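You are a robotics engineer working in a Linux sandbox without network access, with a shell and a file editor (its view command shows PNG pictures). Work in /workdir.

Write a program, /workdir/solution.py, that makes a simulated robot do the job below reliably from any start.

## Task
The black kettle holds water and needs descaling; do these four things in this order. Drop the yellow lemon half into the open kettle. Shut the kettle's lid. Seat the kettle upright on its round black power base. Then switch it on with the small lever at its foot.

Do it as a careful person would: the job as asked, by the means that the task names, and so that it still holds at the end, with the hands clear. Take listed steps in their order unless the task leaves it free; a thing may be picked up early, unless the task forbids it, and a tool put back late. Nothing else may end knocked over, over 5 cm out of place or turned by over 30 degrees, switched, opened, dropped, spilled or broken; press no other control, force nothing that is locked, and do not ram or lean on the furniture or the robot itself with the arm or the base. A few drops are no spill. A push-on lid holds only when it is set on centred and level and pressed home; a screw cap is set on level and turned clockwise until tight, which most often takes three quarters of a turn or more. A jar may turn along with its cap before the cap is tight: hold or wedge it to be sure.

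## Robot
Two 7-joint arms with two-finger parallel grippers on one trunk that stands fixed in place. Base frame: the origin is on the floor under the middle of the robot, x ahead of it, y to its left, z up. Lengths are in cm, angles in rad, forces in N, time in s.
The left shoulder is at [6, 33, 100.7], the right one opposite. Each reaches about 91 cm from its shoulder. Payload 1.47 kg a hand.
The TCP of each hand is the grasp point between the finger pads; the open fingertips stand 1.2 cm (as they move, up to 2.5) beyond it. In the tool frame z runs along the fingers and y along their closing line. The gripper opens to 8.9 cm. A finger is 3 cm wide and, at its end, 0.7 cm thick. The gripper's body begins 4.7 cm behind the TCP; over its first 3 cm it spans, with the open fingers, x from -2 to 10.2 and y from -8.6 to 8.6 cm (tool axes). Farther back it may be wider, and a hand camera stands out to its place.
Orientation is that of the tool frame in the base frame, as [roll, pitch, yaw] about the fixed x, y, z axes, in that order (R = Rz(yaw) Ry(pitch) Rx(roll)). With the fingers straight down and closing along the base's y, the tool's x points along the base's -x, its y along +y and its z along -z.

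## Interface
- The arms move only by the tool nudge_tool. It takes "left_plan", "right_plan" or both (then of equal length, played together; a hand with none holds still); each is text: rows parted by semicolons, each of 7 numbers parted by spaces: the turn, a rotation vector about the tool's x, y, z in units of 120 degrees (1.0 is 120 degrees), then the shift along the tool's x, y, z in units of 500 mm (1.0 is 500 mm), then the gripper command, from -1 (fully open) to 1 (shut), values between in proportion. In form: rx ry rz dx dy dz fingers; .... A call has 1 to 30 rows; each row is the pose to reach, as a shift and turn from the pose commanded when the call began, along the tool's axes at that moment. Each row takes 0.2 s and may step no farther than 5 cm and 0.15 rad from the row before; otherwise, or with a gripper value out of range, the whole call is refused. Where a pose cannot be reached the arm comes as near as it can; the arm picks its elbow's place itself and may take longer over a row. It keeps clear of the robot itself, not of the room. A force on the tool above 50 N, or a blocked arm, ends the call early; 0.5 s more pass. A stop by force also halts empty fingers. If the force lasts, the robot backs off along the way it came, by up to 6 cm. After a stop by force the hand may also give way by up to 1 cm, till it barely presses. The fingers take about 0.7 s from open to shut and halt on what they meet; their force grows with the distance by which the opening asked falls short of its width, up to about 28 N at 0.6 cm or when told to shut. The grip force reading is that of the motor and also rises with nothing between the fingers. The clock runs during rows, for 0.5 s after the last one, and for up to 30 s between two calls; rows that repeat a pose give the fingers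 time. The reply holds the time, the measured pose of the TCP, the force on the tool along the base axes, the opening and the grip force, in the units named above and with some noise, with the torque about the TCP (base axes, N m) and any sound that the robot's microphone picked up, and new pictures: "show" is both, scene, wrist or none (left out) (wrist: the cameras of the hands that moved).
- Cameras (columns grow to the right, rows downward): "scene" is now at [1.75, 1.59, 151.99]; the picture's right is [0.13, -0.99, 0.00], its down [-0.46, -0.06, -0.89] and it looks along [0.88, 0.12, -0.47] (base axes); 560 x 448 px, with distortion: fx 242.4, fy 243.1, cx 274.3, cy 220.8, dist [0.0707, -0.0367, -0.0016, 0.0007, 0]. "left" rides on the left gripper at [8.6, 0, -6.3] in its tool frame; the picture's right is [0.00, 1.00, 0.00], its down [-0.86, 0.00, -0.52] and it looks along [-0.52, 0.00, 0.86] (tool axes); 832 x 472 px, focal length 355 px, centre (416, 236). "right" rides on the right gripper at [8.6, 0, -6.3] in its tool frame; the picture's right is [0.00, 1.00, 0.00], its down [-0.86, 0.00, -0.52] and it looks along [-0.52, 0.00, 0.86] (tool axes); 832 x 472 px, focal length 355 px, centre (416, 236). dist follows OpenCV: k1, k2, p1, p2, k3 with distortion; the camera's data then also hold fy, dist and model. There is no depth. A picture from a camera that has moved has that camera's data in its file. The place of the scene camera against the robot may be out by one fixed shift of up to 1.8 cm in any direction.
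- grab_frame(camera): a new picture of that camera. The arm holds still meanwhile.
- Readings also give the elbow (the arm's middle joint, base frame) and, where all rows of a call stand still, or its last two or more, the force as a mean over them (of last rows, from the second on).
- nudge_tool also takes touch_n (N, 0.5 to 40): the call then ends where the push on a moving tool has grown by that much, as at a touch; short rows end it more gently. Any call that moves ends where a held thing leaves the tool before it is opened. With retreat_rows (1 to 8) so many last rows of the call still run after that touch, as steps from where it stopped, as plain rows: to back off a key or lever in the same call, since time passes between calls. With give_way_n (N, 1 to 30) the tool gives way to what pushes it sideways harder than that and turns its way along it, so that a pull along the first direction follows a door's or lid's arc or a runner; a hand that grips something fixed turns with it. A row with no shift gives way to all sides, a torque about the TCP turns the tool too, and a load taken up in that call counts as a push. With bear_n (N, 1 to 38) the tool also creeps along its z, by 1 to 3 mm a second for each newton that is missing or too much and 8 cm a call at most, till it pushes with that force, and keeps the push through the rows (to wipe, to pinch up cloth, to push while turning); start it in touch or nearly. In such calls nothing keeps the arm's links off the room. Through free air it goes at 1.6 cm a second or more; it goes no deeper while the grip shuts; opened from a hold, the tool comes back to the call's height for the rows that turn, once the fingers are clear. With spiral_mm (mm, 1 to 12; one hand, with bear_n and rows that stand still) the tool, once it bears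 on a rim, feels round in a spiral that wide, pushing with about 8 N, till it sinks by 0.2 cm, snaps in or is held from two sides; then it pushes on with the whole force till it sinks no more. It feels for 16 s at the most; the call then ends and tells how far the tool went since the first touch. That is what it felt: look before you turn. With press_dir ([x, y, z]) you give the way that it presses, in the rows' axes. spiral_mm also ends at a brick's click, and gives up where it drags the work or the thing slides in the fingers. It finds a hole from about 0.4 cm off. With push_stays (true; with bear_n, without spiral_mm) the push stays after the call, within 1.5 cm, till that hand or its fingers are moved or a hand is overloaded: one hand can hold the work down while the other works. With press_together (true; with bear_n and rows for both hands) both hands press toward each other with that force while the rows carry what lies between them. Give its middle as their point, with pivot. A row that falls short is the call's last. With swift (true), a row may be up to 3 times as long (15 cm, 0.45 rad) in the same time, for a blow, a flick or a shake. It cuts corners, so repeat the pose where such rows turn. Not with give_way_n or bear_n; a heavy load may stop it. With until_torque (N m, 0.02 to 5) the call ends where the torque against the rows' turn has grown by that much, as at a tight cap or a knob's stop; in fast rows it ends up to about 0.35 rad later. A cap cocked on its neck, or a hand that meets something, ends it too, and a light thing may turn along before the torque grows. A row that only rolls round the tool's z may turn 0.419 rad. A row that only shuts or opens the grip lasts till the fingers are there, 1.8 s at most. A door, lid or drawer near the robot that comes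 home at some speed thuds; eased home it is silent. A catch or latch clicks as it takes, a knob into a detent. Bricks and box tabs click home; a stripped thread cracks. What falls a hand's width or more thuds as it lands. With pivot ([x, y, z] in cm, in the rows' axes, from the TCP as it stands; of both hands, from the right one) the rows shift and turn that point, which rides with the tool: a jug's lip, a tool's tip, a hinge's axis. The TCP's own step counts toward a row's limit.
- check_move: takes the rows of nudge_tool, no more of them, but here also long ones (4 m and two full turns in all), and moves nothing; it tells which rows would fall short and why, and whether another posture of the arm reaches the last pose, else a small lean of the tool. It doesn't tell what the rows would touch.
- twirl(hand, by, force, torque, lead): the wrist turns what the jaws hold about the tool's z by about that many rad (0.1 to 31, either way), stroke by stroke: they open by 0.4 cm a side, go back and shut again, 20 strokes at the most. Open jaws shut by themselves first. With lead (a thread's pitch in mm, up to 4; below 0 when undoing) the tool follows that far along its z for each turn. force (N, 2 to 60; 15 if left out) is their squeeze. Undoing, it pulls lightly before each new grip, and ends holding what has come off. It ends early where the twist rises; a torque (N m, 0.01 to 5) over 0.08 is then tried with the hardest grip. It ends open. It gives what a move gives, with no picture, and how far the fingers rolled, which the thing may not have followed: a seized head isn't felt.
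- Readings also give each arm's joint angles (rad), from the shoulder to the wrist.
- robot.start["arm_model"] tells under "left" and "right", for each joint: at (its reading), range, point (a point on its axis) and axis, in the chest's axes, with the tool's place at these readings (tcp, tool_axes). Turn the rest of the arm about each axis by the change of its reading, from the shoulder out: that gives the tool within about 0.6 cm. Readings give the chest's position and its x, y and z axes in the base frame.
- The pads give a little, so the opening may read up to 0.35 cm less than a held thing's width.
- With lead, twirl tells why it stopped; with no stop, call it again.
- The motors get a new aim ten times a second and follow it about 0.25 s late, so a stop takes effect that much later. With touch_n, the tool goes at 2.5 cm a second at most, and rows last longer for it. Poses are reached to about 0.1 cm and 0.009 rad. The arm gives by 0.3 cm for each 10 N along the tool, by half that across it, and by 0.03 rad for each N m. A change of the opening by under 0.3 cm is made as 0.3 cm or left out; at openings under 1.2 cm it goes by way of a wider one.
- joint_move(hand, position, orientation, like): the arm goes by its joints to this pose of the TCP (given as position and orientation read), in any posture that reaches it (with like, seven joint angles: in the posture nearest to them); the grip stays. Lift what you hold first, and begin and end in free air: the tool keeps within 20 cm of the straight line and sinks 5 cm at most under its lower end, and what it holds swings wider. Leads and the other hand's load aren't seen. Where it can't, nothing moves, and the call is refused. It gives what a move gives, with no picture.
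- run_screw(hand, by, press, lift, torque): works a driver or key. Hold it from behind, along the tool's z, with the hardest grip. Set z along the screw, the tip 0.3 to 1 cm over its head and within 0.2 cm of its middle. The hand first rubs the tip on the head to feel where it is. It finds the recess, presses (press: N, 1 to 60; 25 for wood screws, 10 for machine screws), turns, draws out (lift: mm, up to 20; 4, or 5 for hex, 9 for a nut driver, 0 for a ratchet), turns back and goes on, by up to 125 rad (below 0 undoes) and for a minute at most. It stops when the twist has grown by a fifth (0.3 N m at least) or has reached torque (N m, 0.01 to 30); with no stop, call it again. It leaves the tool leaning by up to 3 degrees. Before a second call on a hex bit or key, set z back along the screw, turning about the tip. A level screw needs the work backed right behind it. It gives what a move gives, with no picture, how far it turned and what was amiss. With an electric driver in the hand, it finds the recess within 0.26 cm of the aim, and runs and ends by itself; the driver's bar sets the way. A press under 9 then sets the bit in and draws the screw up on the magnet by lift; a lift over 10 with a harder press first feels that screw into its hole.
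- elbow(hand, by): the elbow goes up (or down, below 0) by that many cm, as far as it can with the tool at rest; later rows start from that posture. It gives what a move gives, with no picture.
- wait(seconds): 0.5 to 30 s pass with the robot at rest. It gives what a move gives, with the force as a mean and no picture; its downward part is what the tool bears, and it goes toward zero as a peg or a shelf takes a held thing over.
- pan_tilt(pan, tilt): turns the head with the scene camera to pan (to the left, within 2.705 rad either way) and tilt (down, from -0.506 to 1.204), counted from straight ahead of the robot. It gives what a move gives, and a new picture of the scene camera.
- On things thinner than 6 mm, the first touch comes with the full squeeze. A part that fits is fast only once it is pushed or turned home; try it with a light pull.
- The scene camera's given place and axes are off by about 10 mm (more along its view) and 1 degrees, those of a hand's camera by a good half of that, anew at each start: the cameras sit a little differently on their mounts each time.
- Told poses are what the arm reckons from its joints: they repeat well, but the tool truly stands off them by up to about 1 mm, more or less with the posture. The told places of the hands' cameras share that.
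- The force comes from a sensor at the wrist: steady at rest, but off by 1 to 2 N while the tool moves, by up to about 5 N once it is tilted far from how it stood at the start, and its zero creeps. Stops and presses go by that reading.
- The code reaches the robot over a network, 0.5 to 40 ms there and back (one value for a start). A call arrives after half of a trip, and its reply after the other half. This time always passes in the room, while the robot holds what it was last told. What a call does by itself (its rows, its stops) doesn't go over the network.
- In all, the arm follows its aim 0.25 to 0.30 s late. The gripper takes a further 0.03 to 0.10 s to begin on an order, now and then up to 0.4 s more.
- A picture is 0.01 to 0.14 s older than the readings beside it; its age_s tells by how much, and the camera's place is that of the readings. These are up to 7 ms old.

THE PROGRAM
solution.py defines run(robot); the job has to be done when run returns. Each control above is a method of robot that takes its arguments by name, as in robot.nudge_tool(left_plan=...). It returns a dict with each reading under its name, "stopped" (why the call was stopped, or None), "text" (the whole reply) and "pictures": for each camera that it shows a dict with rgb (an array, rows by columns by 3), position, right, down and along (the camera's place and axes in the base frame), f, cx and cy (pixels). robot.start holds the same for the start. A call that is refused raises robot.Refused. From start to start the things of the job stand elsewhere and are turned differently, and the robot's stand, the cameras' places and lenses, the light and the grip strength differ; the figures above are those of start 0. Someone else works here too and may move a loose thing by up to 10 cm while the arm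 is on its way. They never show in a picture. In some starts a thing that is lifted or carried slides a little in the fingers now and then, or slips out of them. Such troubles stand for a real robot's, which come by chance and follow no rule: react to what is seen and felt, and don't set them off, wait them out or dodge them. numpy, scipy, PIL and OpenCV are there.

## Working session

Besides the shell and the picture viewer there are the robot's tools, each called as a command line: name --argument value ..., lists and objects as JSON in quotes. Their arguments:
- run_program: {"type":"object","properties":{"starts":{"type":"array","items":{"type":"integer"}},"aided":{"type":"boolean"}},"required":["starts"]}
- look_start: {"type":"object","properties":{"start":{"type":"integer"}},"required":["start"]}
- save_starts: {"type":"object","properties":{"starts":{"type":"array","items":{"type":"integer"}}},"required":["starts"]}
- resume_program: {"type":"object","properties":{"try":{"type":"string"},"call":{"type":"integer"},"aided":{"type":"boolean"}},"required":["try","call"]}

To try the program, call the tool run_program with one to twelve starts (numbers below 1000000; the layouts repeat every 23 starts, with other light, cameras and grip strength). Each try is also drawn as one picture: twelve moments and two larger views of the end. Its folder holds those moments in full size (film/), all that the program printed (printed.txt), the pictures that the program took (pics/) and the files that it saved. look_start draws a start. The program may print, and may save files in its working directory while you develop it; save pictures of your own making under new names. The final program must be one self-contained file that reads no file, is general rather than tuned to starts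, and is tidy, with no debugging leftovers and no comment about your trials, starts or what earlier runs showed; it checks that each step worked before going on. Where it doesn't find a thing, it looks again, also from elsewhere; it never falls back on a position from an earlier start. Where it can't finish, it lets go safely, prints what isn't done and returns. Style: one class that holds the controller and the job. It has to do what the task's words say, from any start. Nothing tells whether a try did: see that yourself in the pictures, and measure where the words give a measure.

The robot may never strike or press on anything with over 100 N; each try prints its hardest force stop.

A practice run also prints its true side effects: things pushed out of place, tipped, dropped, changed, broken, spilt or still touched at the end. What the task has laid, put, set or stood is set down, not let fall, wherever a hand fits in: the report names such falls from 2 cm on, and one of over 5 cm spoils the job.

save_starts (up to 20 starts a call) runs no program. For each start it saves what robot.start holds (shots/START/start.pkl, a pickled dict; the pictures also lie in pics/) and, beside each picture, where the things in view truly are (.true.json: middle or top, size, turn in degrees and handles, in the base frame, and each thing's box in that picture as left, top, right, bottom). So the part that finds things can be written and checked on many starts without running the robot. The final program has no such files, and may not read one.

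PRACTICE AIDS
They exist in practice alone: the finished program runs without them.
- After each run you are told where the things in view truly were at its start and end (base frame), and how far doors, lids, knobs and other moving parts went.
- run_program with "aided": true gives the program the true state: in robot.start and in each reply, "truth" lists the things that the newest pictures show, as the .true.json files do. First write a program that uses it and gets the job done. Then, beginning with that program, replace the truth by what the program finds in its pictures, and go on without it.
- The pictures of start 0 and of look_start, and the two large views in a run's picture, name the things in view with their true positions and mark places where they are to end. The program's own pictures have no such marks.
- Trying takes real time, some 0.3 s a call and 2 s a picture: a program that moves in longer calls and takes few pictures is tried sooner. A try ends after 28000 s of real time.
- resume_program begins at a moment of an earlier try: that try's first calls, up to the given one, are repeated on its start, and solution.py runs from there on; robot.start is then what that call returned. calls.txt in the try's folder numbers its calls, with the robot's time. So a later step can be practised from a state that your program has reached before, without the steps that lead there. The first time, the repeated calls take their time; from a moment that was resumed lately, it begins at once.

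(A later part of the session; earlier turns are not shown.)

View /tmp/m0.png

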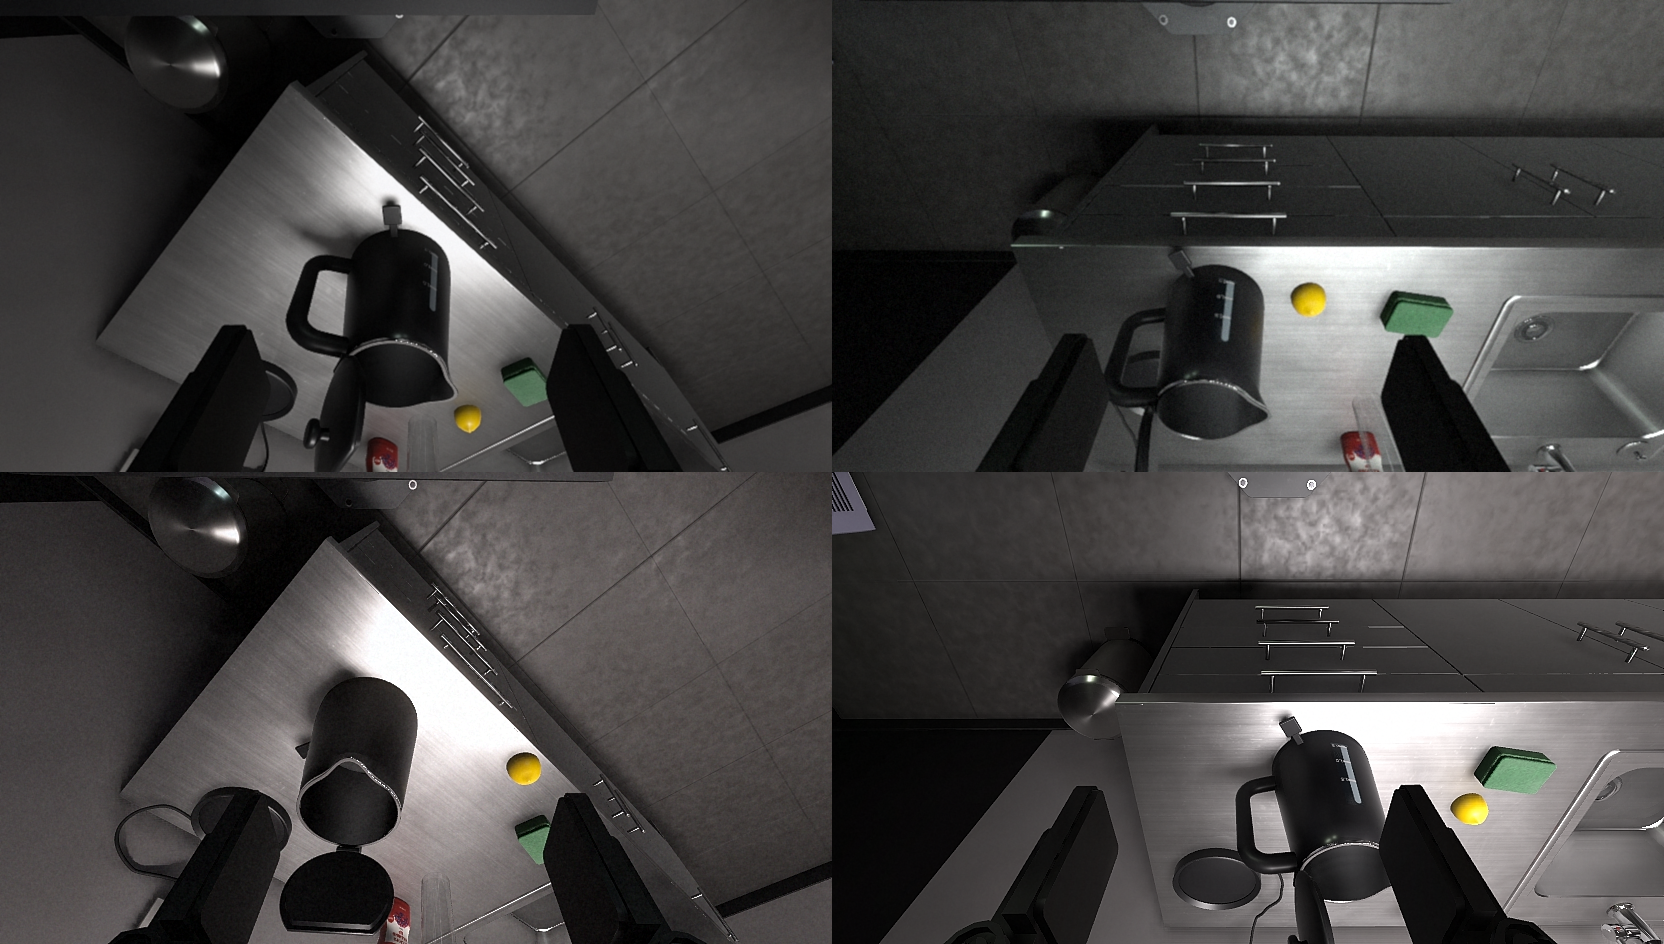

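```bash
cd /workdir; cat > dev/base.py <<'E'
import math, pickle
import numpy as np, cv2
from scipy.spatial.transform import Rotation as Rot, Slerp
np.set_printoptions(precision=2,suppress=True,linewidth=170)
def unit(v):
    v=np.asarray(v,float); return v/np.linalg.norm(v,axis=-1,keepdims=True)
def rz(a):
    a=np.asarray(a,float);c,s=np.cos(a),np.sin(a);R=np.zeros(a.shape+(3,3));R[...,0,0]=c;R[...,1,1]=c;R[...,0,1]=-s;R[...,1,0]=s;R[...,2,2]=1;return R
def ry(a):
    a=np.asarray(a,float);c,s=np.cos(a),np.sin(a);R=np.zeros(a.shape+(3,3));R[...,0,0]=c;R[...,2,2]=c;R[...,0,2]=s;R[...,2,0]=-s;R[...,1,1]=1;return R
def tool(az,pitch,roll=0.):
    """fingers along azimuth az, pitch below level; camera on top at roll 0"""
    return rz(az)@ry(pitch)@np.array([[0,0,1.],[0,-1,0],[1,0,0]])@rz(roll)
UP=np.array([5.25,0,29.3]);FORE=np.array([-7.75,0,34.25]);HAND=np.array([-7.6,0,24.68]);R0=np.diag([-1.,-1,1])
LO=np.array([-3.054,-2.024,-3.054,-.052,-3.054,-1.658,-3.054]);HI=np.array([3.054,2.059,3.054,3.159,3.054,3.106,3.054])
SH={'left':np.array([6,33,100.7]),'right':np.array([6,-33,100.7])}
SG={'left':np.array([-1,1,-1,1,-1,1,-1.]),'right':np.ones(7)}
def fk(h,q):
    q=np.asarray(q)*SG[h]
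    R3=rz(q[...,0])@ry(q[...,1])@rz(q[...,2]);E=SH[h]+R3@UP
    R4=R3@ry(q[...,3]);W=E+R4@FORE
    R6=R4@rz(q[...,4])@ry(q[...,5]);return W+R6@HAND,R6@rz(q[...,6])@R0,E,W
def ik(h,p,R,n=49):
    q7=np.linspace(-2.95,2.95,n)
    R6=R@R0@rz(-q7);W=p-R6@HAND-SH[h];d=np.linalg.norm(W,axis=1)
    a,b=np.linalg.norm(UP),np.linalg.norm(FORE)
    c=(d*d-a*a-b*b)/(2*a*b);ok=np.abs(c)<1
    if not ok.any(): return np.zeros((0,7))
    q7,R6,W,d,c=q7[ok],R6[ok],W[ok],d[ok],c[ok]
    q4=np.arccos(c)+.39982
    R4=ry(q4);w=unit(UP+R4@FORE);u=W/d[:,None]
    n0=np.cross(w,[0,1,0]);a5=R4[:,:,2];al=(a5*w).sum(1);be=(a5*n0).sum(1)
    a6=R6[:,:,1];k=(a6*u).sum(1);e1=a6-k[:,None]*u;s=np.linalg.norm(e1,axis=1)+1e-9;e1/=s[:,None];e2=np.cross(u,e1)
    cs=-al*k/(be*s);ok=np.abs(cs)<=1;out=[]
    for sg in(1,-1):
        nn=(cs[:,None]*e1+sg*np.sqrt(np.maximum(0,1-cs*cs))[:,None]*e2)
        R3=np.stack([u,np.cross(nn,u),nn],2)@np.stack([w,np.tile([0,1.,0],(len(w),1)),n0],1)
        M=(R3@R4).transpose(0,2,1)@R6
        q5=np.arctan2(-M[:,0,1],M[:,1,1]);q6=np.arctan2(-M[:,2,0],M[:,2,2])
        for f in(1,-1):
            q2=f*np.arccos(np.clip(R3[:,2,2],-1,1));q1=np.arctan2(f*R3[:,1,2],f*R3[:,0,2]);q3=np.arctan2(f*R3[:,2,1],-f*R3[:,2,0])
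            out.append(np.stack([q1,q2,q3,q4,q5,q6,q7],1)[ok])
    q=np.concatenate(out)*SG[h]
    return q[((q>LO)&(q<HI)).all(1)]
class Bot:
    def __init__(s,robot):
        s.r=robot;s.st=dict(robot.start);s.grip={h:-1. if s.st[h+'_finger_gap']>8.5 else 1. for h in SH};s.log=[];s.truth={};s.up(robot.start)
    def up(s,r):
        s.st.update(r)
        for t in r.get('truth',[]) or []:
            if isinstance(t,dict): s.truth[t['name']]=t
        for c,p in (r.get('pictures') or {}).items():
            s.log.append((c,p,{k:v for k,v in s.st.items() if k not in('pictures','text','arm_model')}))
        return r
    def pose(s,h): return np.array(s.st[h+'_position']),Rot.from_euler('xyz',s.st[h+'_orientation']).as_matrix()
    def q(s,h): return np.array(s.st[h+'_joint angles'])
    def rows(s,h,way,step=4.,turn=.12):
        p0,R0=s.pose(h);p,R=p0,R0;rows=[]
        for p1,R1 in way:
            p1=np.asarray(p1,float);rv=Rot.from_matrix(R.T@R1).as_rotvec()
            n=max(1,math.ceil(max(np.linalg.norm(p1-p)/step,np.linalg.norm(rv)/turn)))
            for i in range(1,n+1): rows.append((p+(p1-p)*i/n,R@Rot.from_rotvec(rv*i/n).as_matrix()))
            p,R=p1,R1
        return rows
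    def text(s,h,rows):
        p0,R0=s.pose(h)
        return ';'.join(' '.join('%.5f'%v for v in(*(Rot.from_matrix(R0.T@R).as_rotvec()/(2*np.pi/3)),*(R0.T@(p-p0)/50),s.grip[h])) for p,R in rows)
    def move(s,h,p,R=None,step=4.,turn=.12,**kw):
        if R is None:R=s.pose(h)[1]
        rows=s.rows(h,[(p,R)],step,turn)
        for i in range(0,len(rows),30):
            r=s.up(s.r.nudge_tool(**{h+'_plan':s.text(h,rows[i:i+30])},**kw))
            if r['stopped']: print('stopped',r['stopped']);break
        return r
    def fingers(s,h,g,n=4):
        s.grip[h]=g;return s.up(s.r.nudge_tool(**{h+'_plan':s.text(h,[s.pose(h)]*n)}))
    def jmove(s,h,p,R,like=None):
        if like is None:
            Q=ik(h,np.array(p,float),R)
            if not len(Q): print('no ik',h,p);return None
            E=fk(h,Q)[2];c=np.abs(Q-s.q(h)).sum(1)+np.maximum(0,115-E[:,2])*.2+10*np.maximum(0,.3-np.minimum(Q-LO,HI-Q).min(1));like=Q[c.argmin()]
        try: return s.up(s.r.joint_move(hand=h,position=[float(v) for v in p],orientation=Rot.from_matrix(R).as_euler('xyz').tolist(),like=[float(v) for v in like]))
        except s.r.Refused as e: print('refused',e)
    def view(s,h,target,az,el,dist,roll=0.):
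        """camera looks at target from dist, view direction az, el below level"""
        R=tool(az,el-.5435,roll);d=R@np.array([-.517,0,.856]);p=np.array(target)-d*dist-R@[8.6,0,-6.3]
        if s.jmove(h,p,R): return s.up(s.r.grab_frame(camera=h))
    def show(s,h,tag=''):
        p,R=s.pose(h);print(tag,'t',s.st['clock'],'p',p,'rpy',np.round(s.st[h+'_orientation'],3).tolist(),'F',s.st[h+'_ft_force'],'M',s.st[h+'_moment'],'gap',s.st[h+'_finger_gap'],s.st[h+'_finger_force'],'q',s.q(h))
    def save(s): pickle.dump(s.log,open('log.pkl','wb'))
    def kettle(s):
        k=s.truth['kettle'];y=math.radians(k['yaw']);return np.array(k['centre'][:2]+[k['foot_top_z'][0]])-3.17*np.array([math.cos(y),math.sin(y),0]),y
E
cat > /tmp/t.py <<'E'
exec(open('dev/base.py').read())
s=pickle.load(open('shots/0/start.pkl','rb'))
for h in SH:
    q=np.array(s['arm_model'][h]['at']);p,R,E,W=fk(h,q);print(p,Rot.from_matrix(R).as_euler('xyz'),E,s[h+'_elbow'])
    Q=ik(h,p,R);print(len(Q),Q[np.abs(Q-q).sum(1).argmin()],q);P,RR,_,_=fk(h,Q);print(abs(P-p).max(),abs(RR-R).max())
print(tool(0,0),tool(0,np.pi/2,np.pi))
E
python3 /tmp/t.py
cat > dev/e1.py <<'E'
def run(robot):
    b=Bot(robot);print(robot.start.keys());print(robot.start['truth'])
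    K,y=b.kettle();print(K,y)
    r=b.jmove('left',[30,50,135],tool(0,.6));print(r['text'])
    r=b.jmove('right',[30,-45,135],tool(0,.6));b.show('right')
    for pan,tilt in[(0.1,.6),(1.2,.4),(-1.2,.4),(0,-.2),(.1,1.2)]:
        r=b.up(robot.pan_tilt(pan=pan,tilt=tilt))
    print(r['text'])
    c=K+[0,0,13]
    for az,el,d in[(-.9,.7,42),(-.5,.7,42),(-.4,1.3,45),(0,.6,35)]:
        r=b.view('left',c,az,el,d);b.show('left')
    print(r['text'])
    b.view('left',b.truth['lemon half']['centre'],-.3,1.,45)
    b.jmove('left',[30,50,135],tool(0,.6))
    for az,el,d in[(0.6,.7,42),(1.1,.7,42),(1.5,.9,42),(.8,1.3,45)]:
        r=b.view('right',c,az,el,d);b.show('right')
    b.view('right',b.truth['kettle base']['top'],.9,.9,32)
    b.save()
E
cat dev/base.py dev/e1.py > solution.py
```

```text
[ 28.78  14.06 129.68] [-3.14  0.    3.14] [  4.22  36.28 130.23] [4.21, 36.31, 130.2]
43 [ 1.11 -0.31 -0.27  1.33 -0.1   2.11 -2.34] [ 0.89 -0.3  -0.13  1.33 -0.04  2.11 -2.4 ]
0.00012524239102162937 1.2817928699785514e-09
[ 28.95 -13.74 131.8 ] [3.14 0.   3.14] [  4.99 -33.72 130.44] [5.01, -33.73, 130.39]
33 [ 0.62 -0.22  0.05  1.18  0.01  2.18 -2.46] [ 0.68 -0.22  0.01  1.18  0.    2.18 -2.45]
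0.00010592352052185561 1.7635603774849781e-09
[[ 0.  0.  1.]
 [ 0. -1.  0.]
 [ 1.  0.  0.]] [[-1. -0.  0.]
 [-0.  1.  0.]
 [-0. -0. -1.]]
```

run_program --starts '[2]' --aided true

```text
start 2: the program ran to its end; ended at 51 s after 28 calls; force stops 0; side effects: none; picture: runs/002_start2/film.png
truly, at the start (base frame, cm): lemon half middle [57.4, 25.4, 93.0], turned 171.0 degrees; kettle middle [58.5, 7.2, 100.8], turned -94.0 degrees; kettle lid middle [58.4, 5.1, 116.6], turned to 81.8 degrees (shut 0.0, open 82.0); kettle base top [79.2, -0.8, 92.7], turned 92.0 degrees; kettle switch middle [48.7, 5.6, 93.2], turned to 0.0 degrees (shut 0.0, open 14.0)
truly, at the end (base frame, cm): lemon half middle [57.4, 25.4, 93.0], turned 171.0 degrees; kettle middle [58.5, 7.2, 100.8], turned -94.0 degrees; kettle lid middle [58.4, 5.1, 116.6], turned to 81.8 degrees (shut 0.0, open 82.0); kettle base top [79.2, -0.8, 92.7], turned 92.0 degrees; kettle switch middle [48.7, 5.6, 93.2], turned to 0.0 degrees (shut 0.0, open 14.0); kettle base middle [79.2, -0.8, 92.1], turned -178.0 degrees; kettle base cord middle [93.1, -6.1, 97.1]; top sink unit drawer middle [72.5, 12.1, 78.7], slid to 0.0 (shut 0.0, open 47.5); kettle base plug middle [108.7, -0.2, 108.0], turned -90.0 degrees
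truly, parts that move: kettle lid turns from 0 (shut) to 82 (open) degrees: 81.8 at the start, 81.8 to 81.8 on the way, 81.8 at the end; kettle switch turns from 0 (shut) to 14 (open) degrees: 0 at the start, 0 to 0 on the way, 0 at the end; top sink unit drawer slides from 0 (shut) to 475 (open) mm: 0 at the start, 0 to 0 on the way, 0 at the end
t_finger_gap: 8.89
right_finger_force: 0.0
right_joint angles: [0.679, -0.147, 0.07, 1.192, 0.012, 2.096, -2.386]
right_elbow: [6.51, -32.21, 130.5]
chest position: [-0.01, -0.01, 100.69]
chest axes: [[1.0, 0.0, 0.0], [0.0, 1.0, 0.0001], [0.0, -0.0001, 1.0]]
head pan, tilt: [0.271, 0.653]
 t 14.2 p [ 29.91 -45.06 134.97] rpy [3.14, -0.974, 0.002] F [-0.9, 0.2, 0.7] M [-0.03, 0.0, -0.04] gap 8.89 0.0 q [-0.77 -0.45 -0.21  1.48 -2.46 -1.47  2.31]
clock: 23.5
left_position: [30.02, 50.0, 135.0]
left_orientation: [3.137, -0.97, 0.005]
left_ft_force: [-0.2, 0.2, -0.2]
left_moment: [-0.01, -0.03, 0.0]
left_finger_gap: 8.89
left_finger_force: 0.0
left_joint angles: [-0.63, -0.325, -0.408, 1.377, -2.463, -1.497, 2.243]
left_elbow: [0.91, 31.91, 130.01]
right_position: [29.96, -45.04, 134.98]
right_orientation: [3.138, -0.974, 0.003]
right_ft_force: [-0.9, 0.4, 0.6]
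right_moment: [-0.04, -0.01, -0.06]
right_finger_gap: 8.89
right_finger_force: 0.0
right_joint angles: [-0.771, -0.445, -0.213, 1.484, -2.463, -1.473, 2.304]
right_elbow: [-0.48, -28.18, 129.4]
chest position: [-0.01, -0.0, 100.69]
chest axes: [[1.0, 0.0, 0.0], [0.0, 1.0, 0.0], [0.0, 0.0, 1.0]]
head pan, tilt: [0.099, 1.199]
 t 25.6 p [ 41.78  31.66 121.55] rpy [3.131, -1.412, -0.89] F [-0.3, -0.1, -0.1] M [-0.04, 0.04, 0.12] gap 8.89 0.1 q [ 0.47 -0.38 -1.01  2.19 -1.96 -1.23  1.22]
 t 27.2 p [ 34.8   23.41 121.57] rpy [3.131, -1.413, -0.489] F [-0.5, 0.3, -0.3] M [-0.05, -0.01, 0.05] gap 8.89 0.1 q [-0.23 -0.99 -0.21  2.64 -1.88 -0.83  1.6 ]
 t 30.3 p [ 46.38  15.56 136.72] rpy [3.14, -0.819, -0.395] F [-0.2, 0.2, -0.3] M [-0.05, -0.04, 0.04] gap 8.89 0.1 q [ 0.67 -0.48 -0.15  1.7  -0.17  1.11  0.12]
 t 33.1 p [ 35.63  10.37 114.81] rpy [-3.108, -1.519, -0.033] F [0.1, 0.4, -0.2] M [0.02, -0.01, -0.02] gap 8.89 0.0 q [ 0.28 -1.11  0.59  2.81 -1.26  0.48  1.84]
taken
 t 39.7 p [ 36.22  -4.98 121.54] rpy [3.138, -1.417, 0.602] F [-1.3, -0.2, 1.4] M [-0.12, 0.14, -0.1] gap 8.89 0.0 q [ 0.42 -0.81  0.11  2.43 -2.3  -0.15  2.37]
 t 42.0 p [ 46.4  -13.91 121.58] rpy [3.142, -1.417, 1.105] F [-0.8, -0.3, 1.3] M [-0.17, 0.07, -0.1] gap 8.89 0.1 q [ 1.51 -0.76 -1.19  2.04 -2.39 -0.58  1.62]
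 t 46.9 p [ 57.09 -12.84 126.67] rpy [3.136, -1.217, 1.508] F [-0.8, -0.7, 1.1] M [-0.13, -0.03, -0.11] gap 8.89 0.0 q [ 0.59  0.09 -0.7   1.54  1.28  1.59 -1.63]
 t 49.3 p [ 49.37   0.75 136.84] rpy [3.142, -0.81, 0.799] F [-0.6, -0.3, 0.6] M [-0.02, -0.02, -0.03] gap 8.89 0.0 q [ 1.23 -0.14 -0.54  1.37  0.03  1.09 -0.13]
```

```bash
cd /workdir; ls runs/002_start2 runs/002_start2/pics; cat runs/002_start2/calls.txt | cut -c1-200| head -12; head -c 1500 runs/002_start2/printed.txt; cat > dev/mont.py <<'E'
import sys
from PIL import Image
import numpy as np
# usage: mont.py out cols scale gamma files...
out,cols,sc,g=sys.argv[1],int(sys.argv[2]),float(sys.argv[3]),float(sys.argv[4]);fs=sys.argv[5:]
ims=[Image.open(f).convert('RGB') for f in fs]
ims=[Image.fromarray((255*(np.array(i)/255.)**g).astype('uint8')).resize((int(i.width*sc),int(i.height*sc)),Image.LANCZOS) for i in ims]
w=max(i.width for i in ims);h=max(i.height for i in ims)
W=Image.new('RGB',(w*cols,h*((len(ims)+cols-1)//cols)))
for k,i in enumerate(ims): W.paste(i,((k%cols)*w,(k//cols)*h))
W.save(out)
E
python3 dev/mont.py /tmp/m0.png 3 1 0.7 runs/002_start2/pics/*scene.png; python3 dev/mont.py /tmp/m1.png 2 1 0.7 $(ls runs/002_start2/pics/*left.png | tail -5) ;python3 dev/mont.py /tmp/m2.png 2 1 0.7 $(ls runs/002_start2/pics/*right.png | tail -5)
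```

```text
runs/002_start2:
calls.txt
film
film.png
log.pkl
pics
printed.txt
solution.py

runs/002_start2/pics:
000_left.json
000_left.png
000_right.json
000_right.png
000_scene.json
000_scene.png
005_scene.json
005_scene.png
006_scene.json
006_scene.png
007_scene.json
007_scene.png
008_scene.json
008_scene.png
009_scene.json
009_scene.png
011_left.json
011_left.png
013_left.json
013_left.png
016_left.json
016_left.png
018_left.json
018_left.png
021_left.json
021_left.png
024_right.json
024_right.png
027_right.json
027_right.png
029_right.json
029_right.png
032_right.json
032_right.png
034_right.json
034_right.png
1 7.6 s joint_move
2 14.2 s joint_move
3 15.3 s pan_tilt
4 17.1 s pan_tilt
5 19.7 s pan_tilt
6 21.6 s pan_tilt
7 23.5 s pan_tilt
8 25.6 s joint_move
9 25.6 s grab_frame
10 27.2 s joint_move
11 27.3 s grab_frame
12 30.3 s joint_move
dict_keys(['stopped', 'text', 'clock', 'left_position', 'left_orientation', 'left_ft_force', 'left_moment', 'left_finger_gap', 'left_finger_force', 'left_joint angles', 'left_elbow', 'right_position', 'right_orientation', 'right_ft_force', 'right_moment', 'right_finger_gap', 'right_finger_force', 'right_joint angles', 'right_elbow', 'chest position', 'chest axes', 'head pan, tilt', 'truth', 'pictures', 'arm_model'])
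[{'name': 'lemon half', 'centre': [57.4, 25.4, 93.0], 'size': [5.8, 5.5, 4.1], 'yaw': 171.0, 'tilt': 0, 'foot_top_z': [91.0, 95.1]}, {'name': 'kettle', 'centre': [58.5, 7.2, 100.8], 'size': [21.9, 15.6, 19.6], 'yaw': -94.0, 'tilt': 0, 'foot_top_z': [91.0, 110.6], 'handles': [[57.8, -2.1, 102.3]]}, {'name': 'kettle lid', 'centre': [58.4, 5.1, 116.6], 'handles': [[58.2, 3.0, 118.6]], 'moves': 'turns', 'axis': [1.0, -0.07, 0.0], 'pivot': [58.3, 4.2, 110.9], 'now': 81.8, 'shut_open': [0.0, 82.0]}, {'name': 'kettle base', 'top': [79.2, -0.8, 92.7], 'size': [2.0, 2.0], 'yaw': 92.0}, {'name': 'kettle switch', 'centre': [48.7, 5.6, 93.2], 'handles': [[48.2, 5.3, 93.6]], 'moves': 'turns', 'axis': [0.43, -0.9, 0.0], 'pivot': [52.2, 7.2, 93.2], 'now': 0.0, 'shut_open': [0.0, 14.0]}]
[58.72 10.36 91.  ] -1.6406094968746698
clock: 7.6
left_position: [30.02, 49.97, 135.01]
left_orientation: [3.135, -0.97, 0.007]
left_ft_force: [-0.3, -0.1, -0.2]
left_moment: [0.0, -0.06, 0.02]
left_finger_gap: 8.89
left_finger_force: 0.0
left_joint angles: [-0.63, -0.325, -0.408, 1.377, -2.463,
```

View /tmp/m0.png

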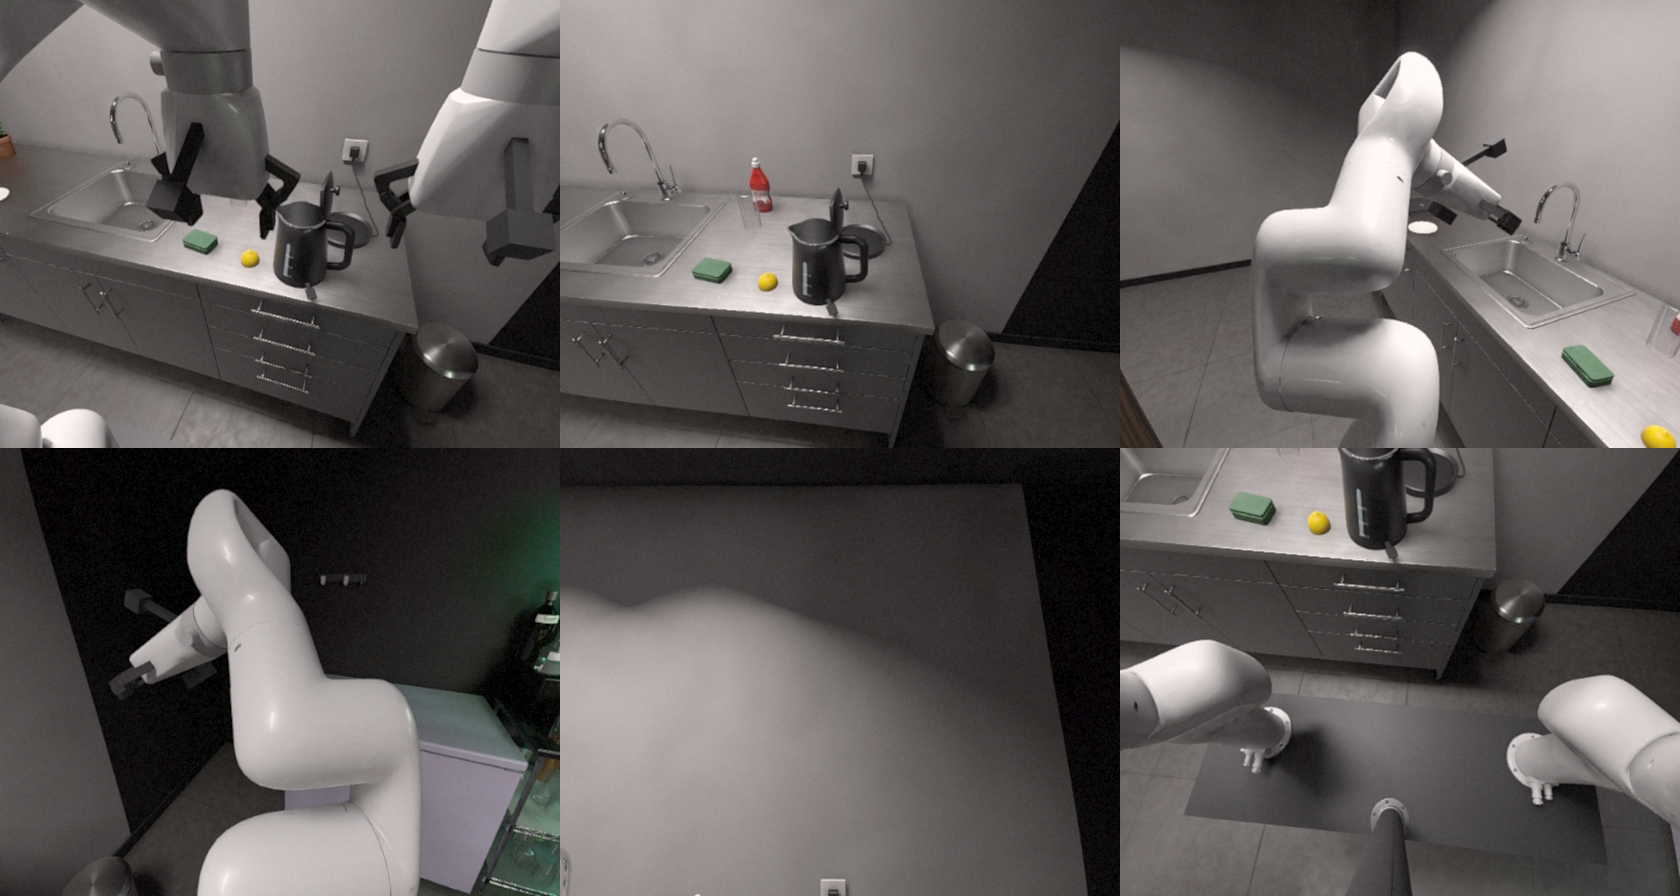

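View /tmp/m1.png

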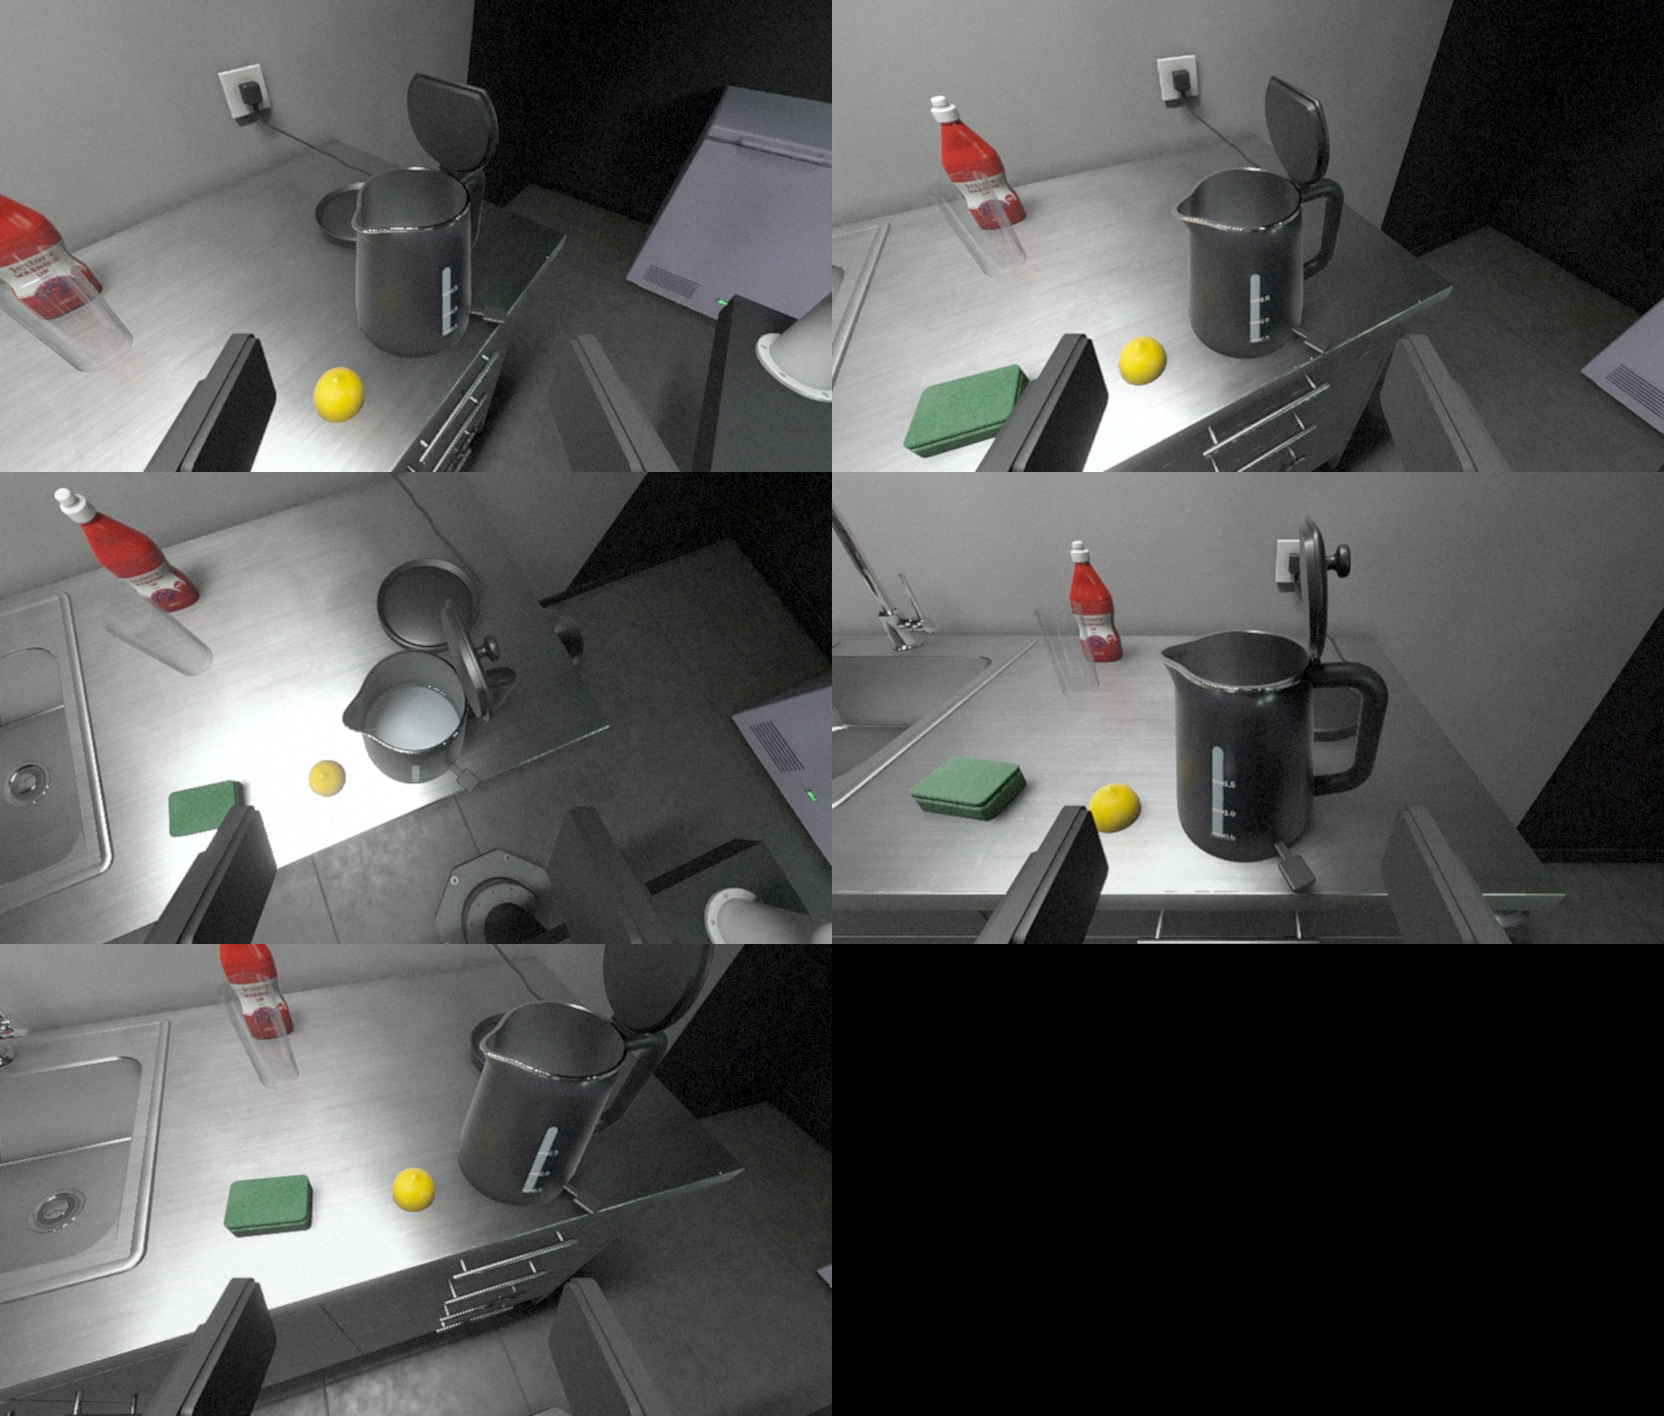

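View /tmp/m2.png

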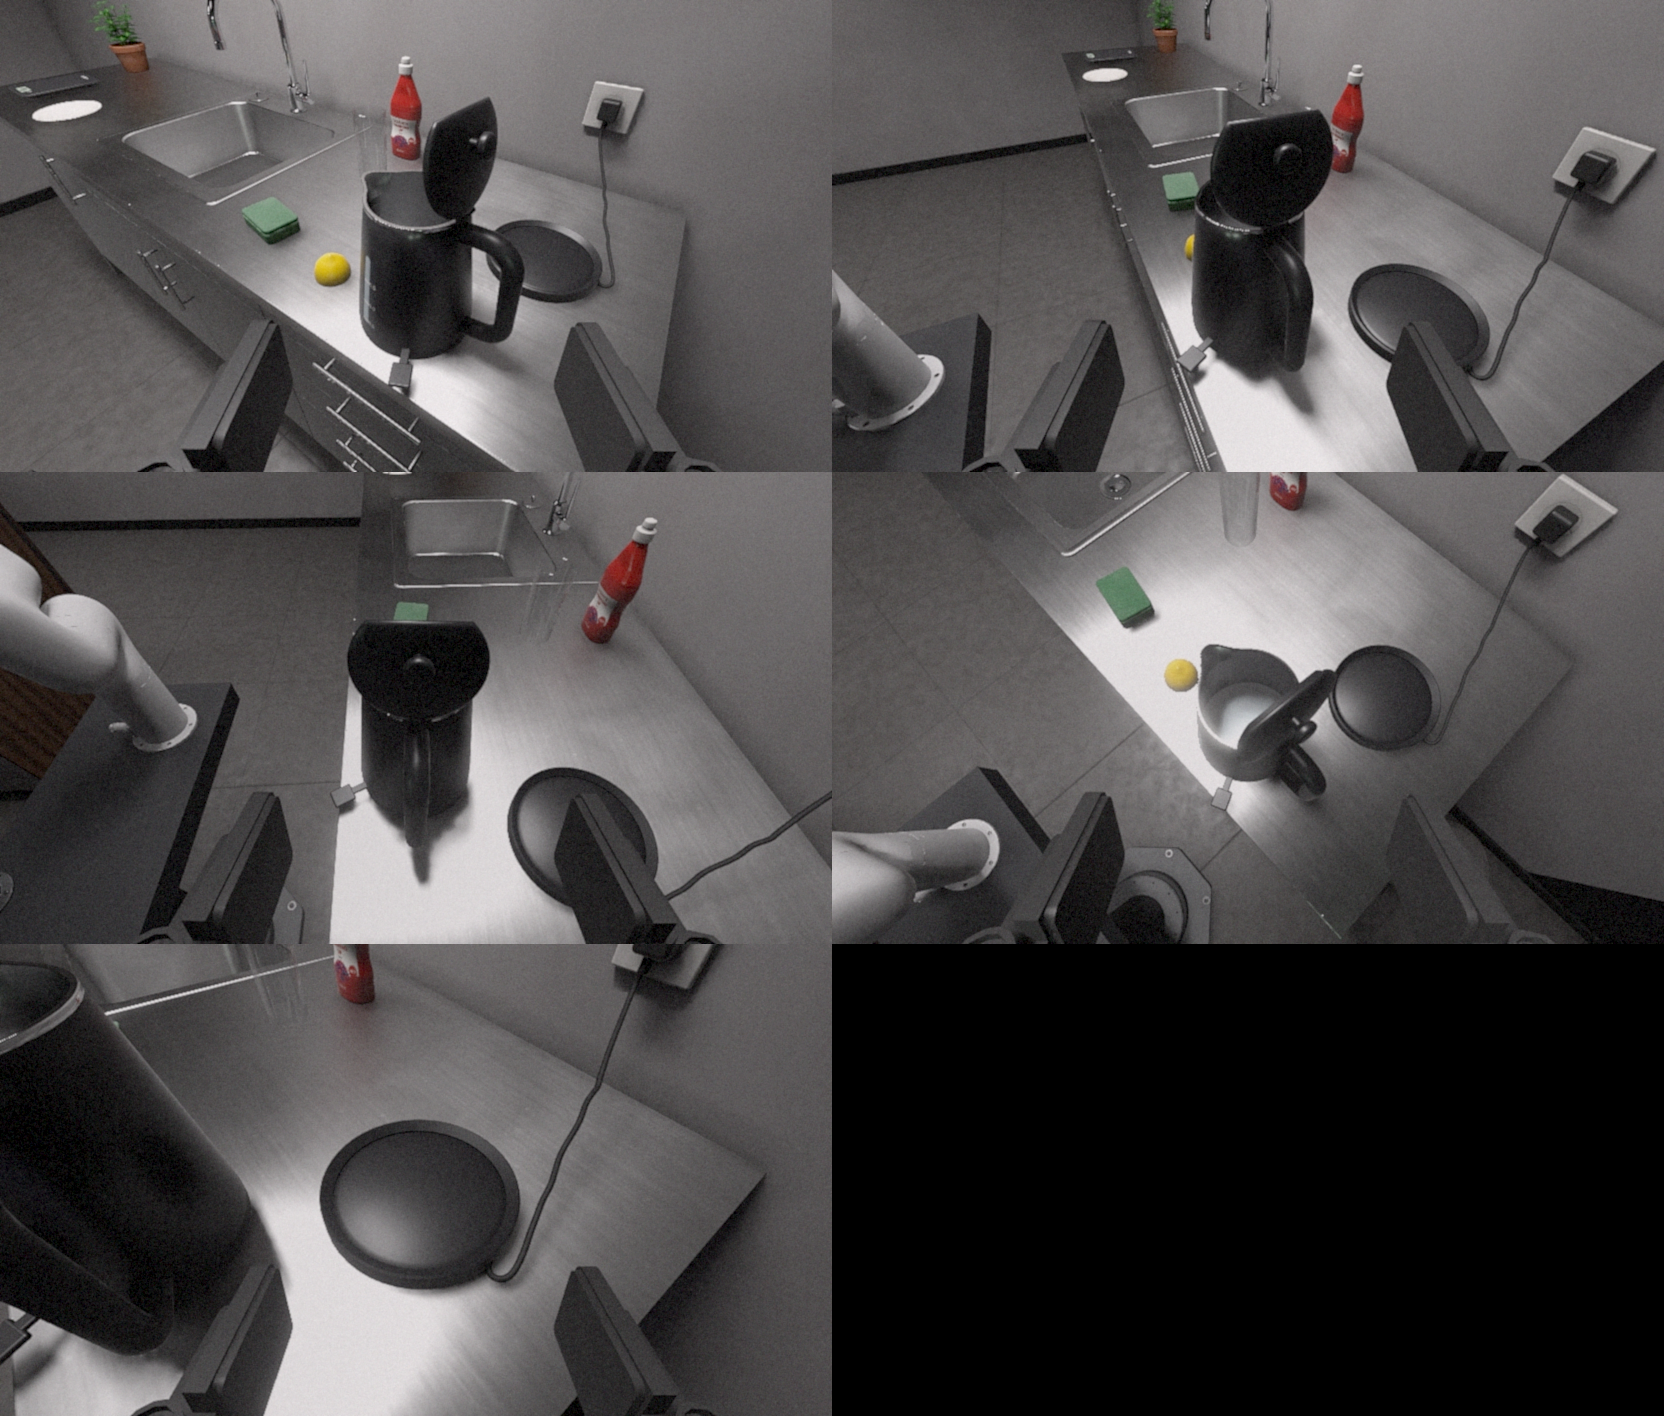

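```bash
cd /workdir; cat > dev/rect.py <<'E'
exec(open('dev/base.py').read())
def proj(p,X):
    d=np.asarray(X,float)-p['position'];z=d@p['along'];x=d@p['right']/z;y=d@p['down']/z
    if 'dist' in p:
        k1,k2,p1,p2,k3=p['dist'];r=x*x+y*y;f=1+k1*r+k2*r*r+k3*r**3
        x,y=x*f+2*p1*x*y+p2*(r+2*x*x),y*f+p1*(r+2*y*y)+2*p2*x*y
    return np.stack([p['cx']+p['f']*x,p['cy']+p.get('fy',p['f'])*y],-1)
def rect(p,O,U,V,ur,vr,s=25,g=.55,grid=2):
    u=np.arange(ur[0],ur[1],1/s);v=np.arange(vr[1],vr[0],-1/s)
    X=O+u[None,:,None]*np.array(U)+v[:,None,None]*np.array(V)
    m=proj(p,X).astype('f4');im=cv2.remap(p['rgb'],m[...,0],m[...,1],cv2.INTER_CUBIC)
    im=(255*(im/255.)**g).astype('uint8');o=im.copy()
    for a in range(int(ur[0]),int(ur[1])+1):
        if a%grid==0: x=int((a-ur[0])*s);cv2.line(o,(x,0),(x,o.shape[0]),(0,255,0),1);cv2.putText(im,str(a),(x+2,12),0,.4,(255,255,0));cv2.putText(o,str(a),(x+2,12),0,.4,(255,255,0))
    for a in range(int(vr[0]),int(vr[1])+1):
        if a%grid==0: y=int((vr[1]-a)*s);cv2.line(o,(0,y),(o.shape[1],y),(0,255,0),1);cv2.putText(im,str(a),(2,y-2),0,.4,(255,255,0));cv2.putText(o,str(a),(2,y-2),0,.4,(255,255,0))
    return cv2.addWeighted(im,.75,o,.25,0)
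def sv(f,im): cv2.imwrite(f,im[...,::-1])
E
cat > /tmp/t.py <<'E'
exec(open('dev/rect.py').read())
L=pickle.load(open('runs/002_start2/log.pkl','rb'))
print([(i,l[0]) for i,l in enumerate(L)])
y=np.radians(-94);K=np.array([58.72,10.36,91]);U=[np.cos(y),np.sin(y),0]
a=rect(L[11][1],K,U,[0,0,1],(-11,17),(-3,33));b=rect(L[13][1],K,U,[0,0,1],(-11,17),(-3,33))
sv('/tmp/m0.png',np.hstack([a,b]))
E
python3 /tmp/t.py
```

```text
[(0, 'scene'), (1, 'right'), (2, 'left'), (3, 'scene'), (4, 'scene'), (5, 'scene'), (6, 'scene'), (7, 'scene'), (8, 'left'), (9, 'left'), (10, 'left'), (11, 'left'), (12, 'left'), (13, 'right'), (14, 'right'), (15, 'right'), (16, 'right'), (17, 'right')]
```

View /tmp/m0.png

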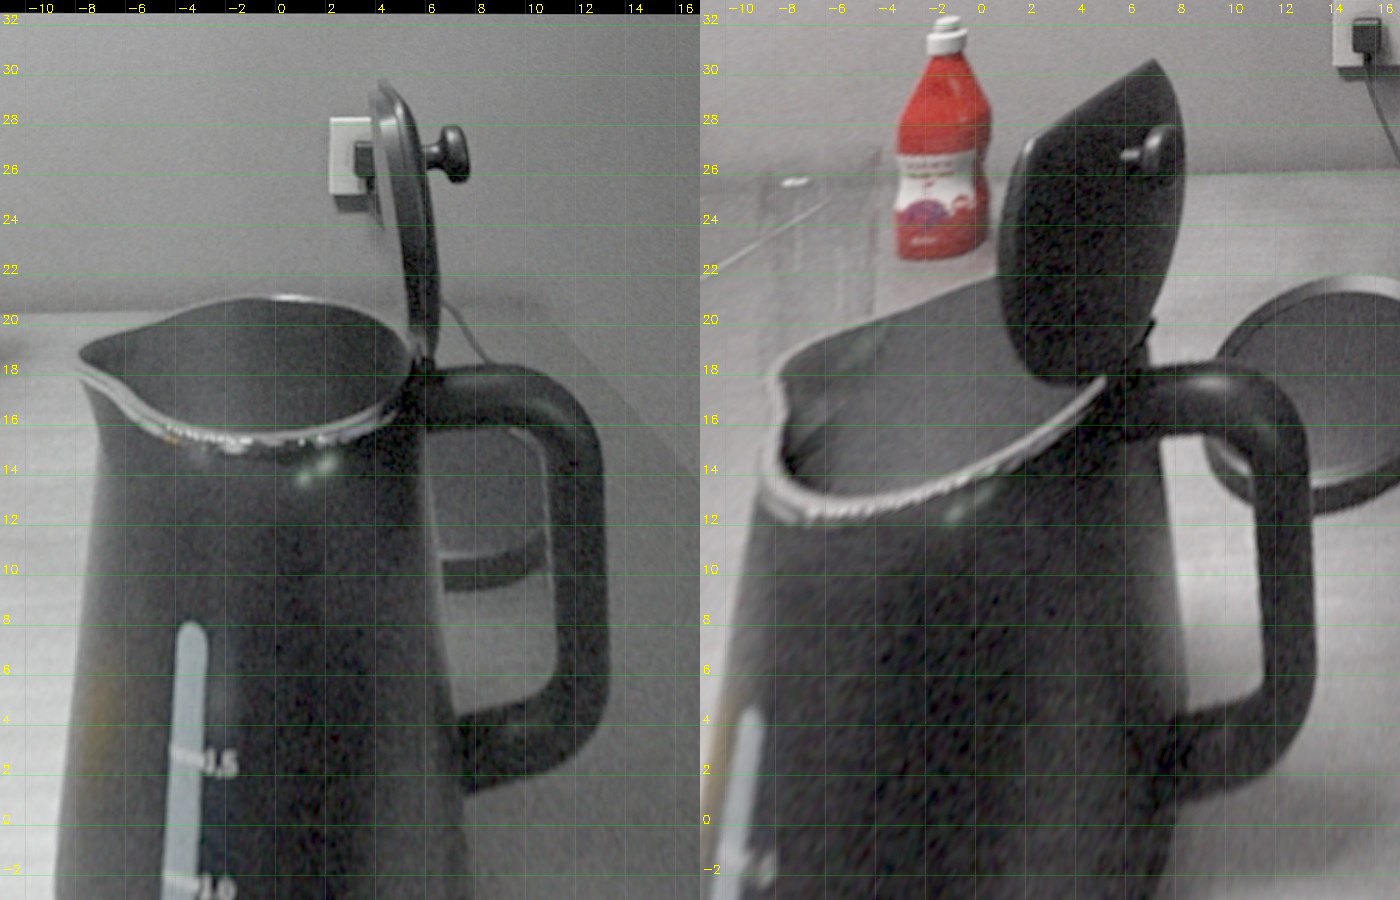

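```bash
cd /workdir; cat > dev/e2.py <<'E'
def run(robot):
    b=Bot(robot)
    K,y=b.kettle();U=np.array([np.cos(y),np.sin(y),0]);Z=np.array([0,0,1.])
    def tr(tag):
        r=b.up(robot.grab_frame(camera='scene'));k=b.truth['kettle'];b.show('right',tag);print('    ',k['centre'],k['yaw'],'tilt',k['tilt'],'lid',b.truth['kettle lid']['now'],[l for l in b.snd])
        b.snd=[]
    b.snd=[]
    up0=b.up
    def up(r):
        for l in r['text'].split('\n'):
            if not l.startswith(('left_','right_','clock','chest','head','taken','truth')): b.snd.append(l[:200])
        return up0(r)
    b.up=up
    b.jmove('left',[30,50,135],tool(0,.6))
    b.fingers('right',1)
    R=tool(y+np.pi-.3,.8)
    def lid(a,d,n):
        a=np.radians(a);return K+U*(6.25-d*np.cos(a)+n*np.sin(a))+Z*(19.9+d*np.sin(a)+n*np.cos(a))
    tip=R[:,2]*2.4
    b.jmove('right',lid(82,10,7)-tip,R);tr('pre')
    for a in(75,60,45,30,15,5):
        b.move('right',lid(a,10,1.5)-tip,step=1.5);tr('lid %d'%a)
    b.move('right',lid(0,10,-1.5)-tip,step=1.5,touch_n=10);tr('press')
    b.move('right',lid(0,10,8)-tip);tr('off')
    b.move('right',K+U*22+Z*28-tip);b.fingers('right',-1)
    for name,az,pitch,r,z in[('rad20',0,.35,12.3,12),('rad45',0,.8,11.8,16.5),('top',0,1.45,9.3,17.5)]:
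        K,y=b.kettle();U=np.array([np.cos(y),np.sin(y),0])
        R=tool(y+np.pi+az,pitch);G=K+U*r+Z*z
        b.jmove('right',G-R[:,2]*9,R);b.up(robot.grab_frame(camera='right'))
        b.move('right',G,step=2);b.fingers('right',1,6);tr(name+' grip')
        b.move('right',G+Z*2,step=1);tr('lift2')
        b.move('right',G+Z*6,step=1);tr('lift6');b.up(robot.grab_frame(camera='right'))
        b.up(robot.wait(seconds=5));tr('wait')
        b.move('right',G,step=1);tr('down')
        b.fingers('right',-1,6);b.move('right',G-R[:,2]*9,step=2);tr('back')
    b.save()
E
cat dev/base.py dev/e2.py > solution.py
```

```text
(no output)
```

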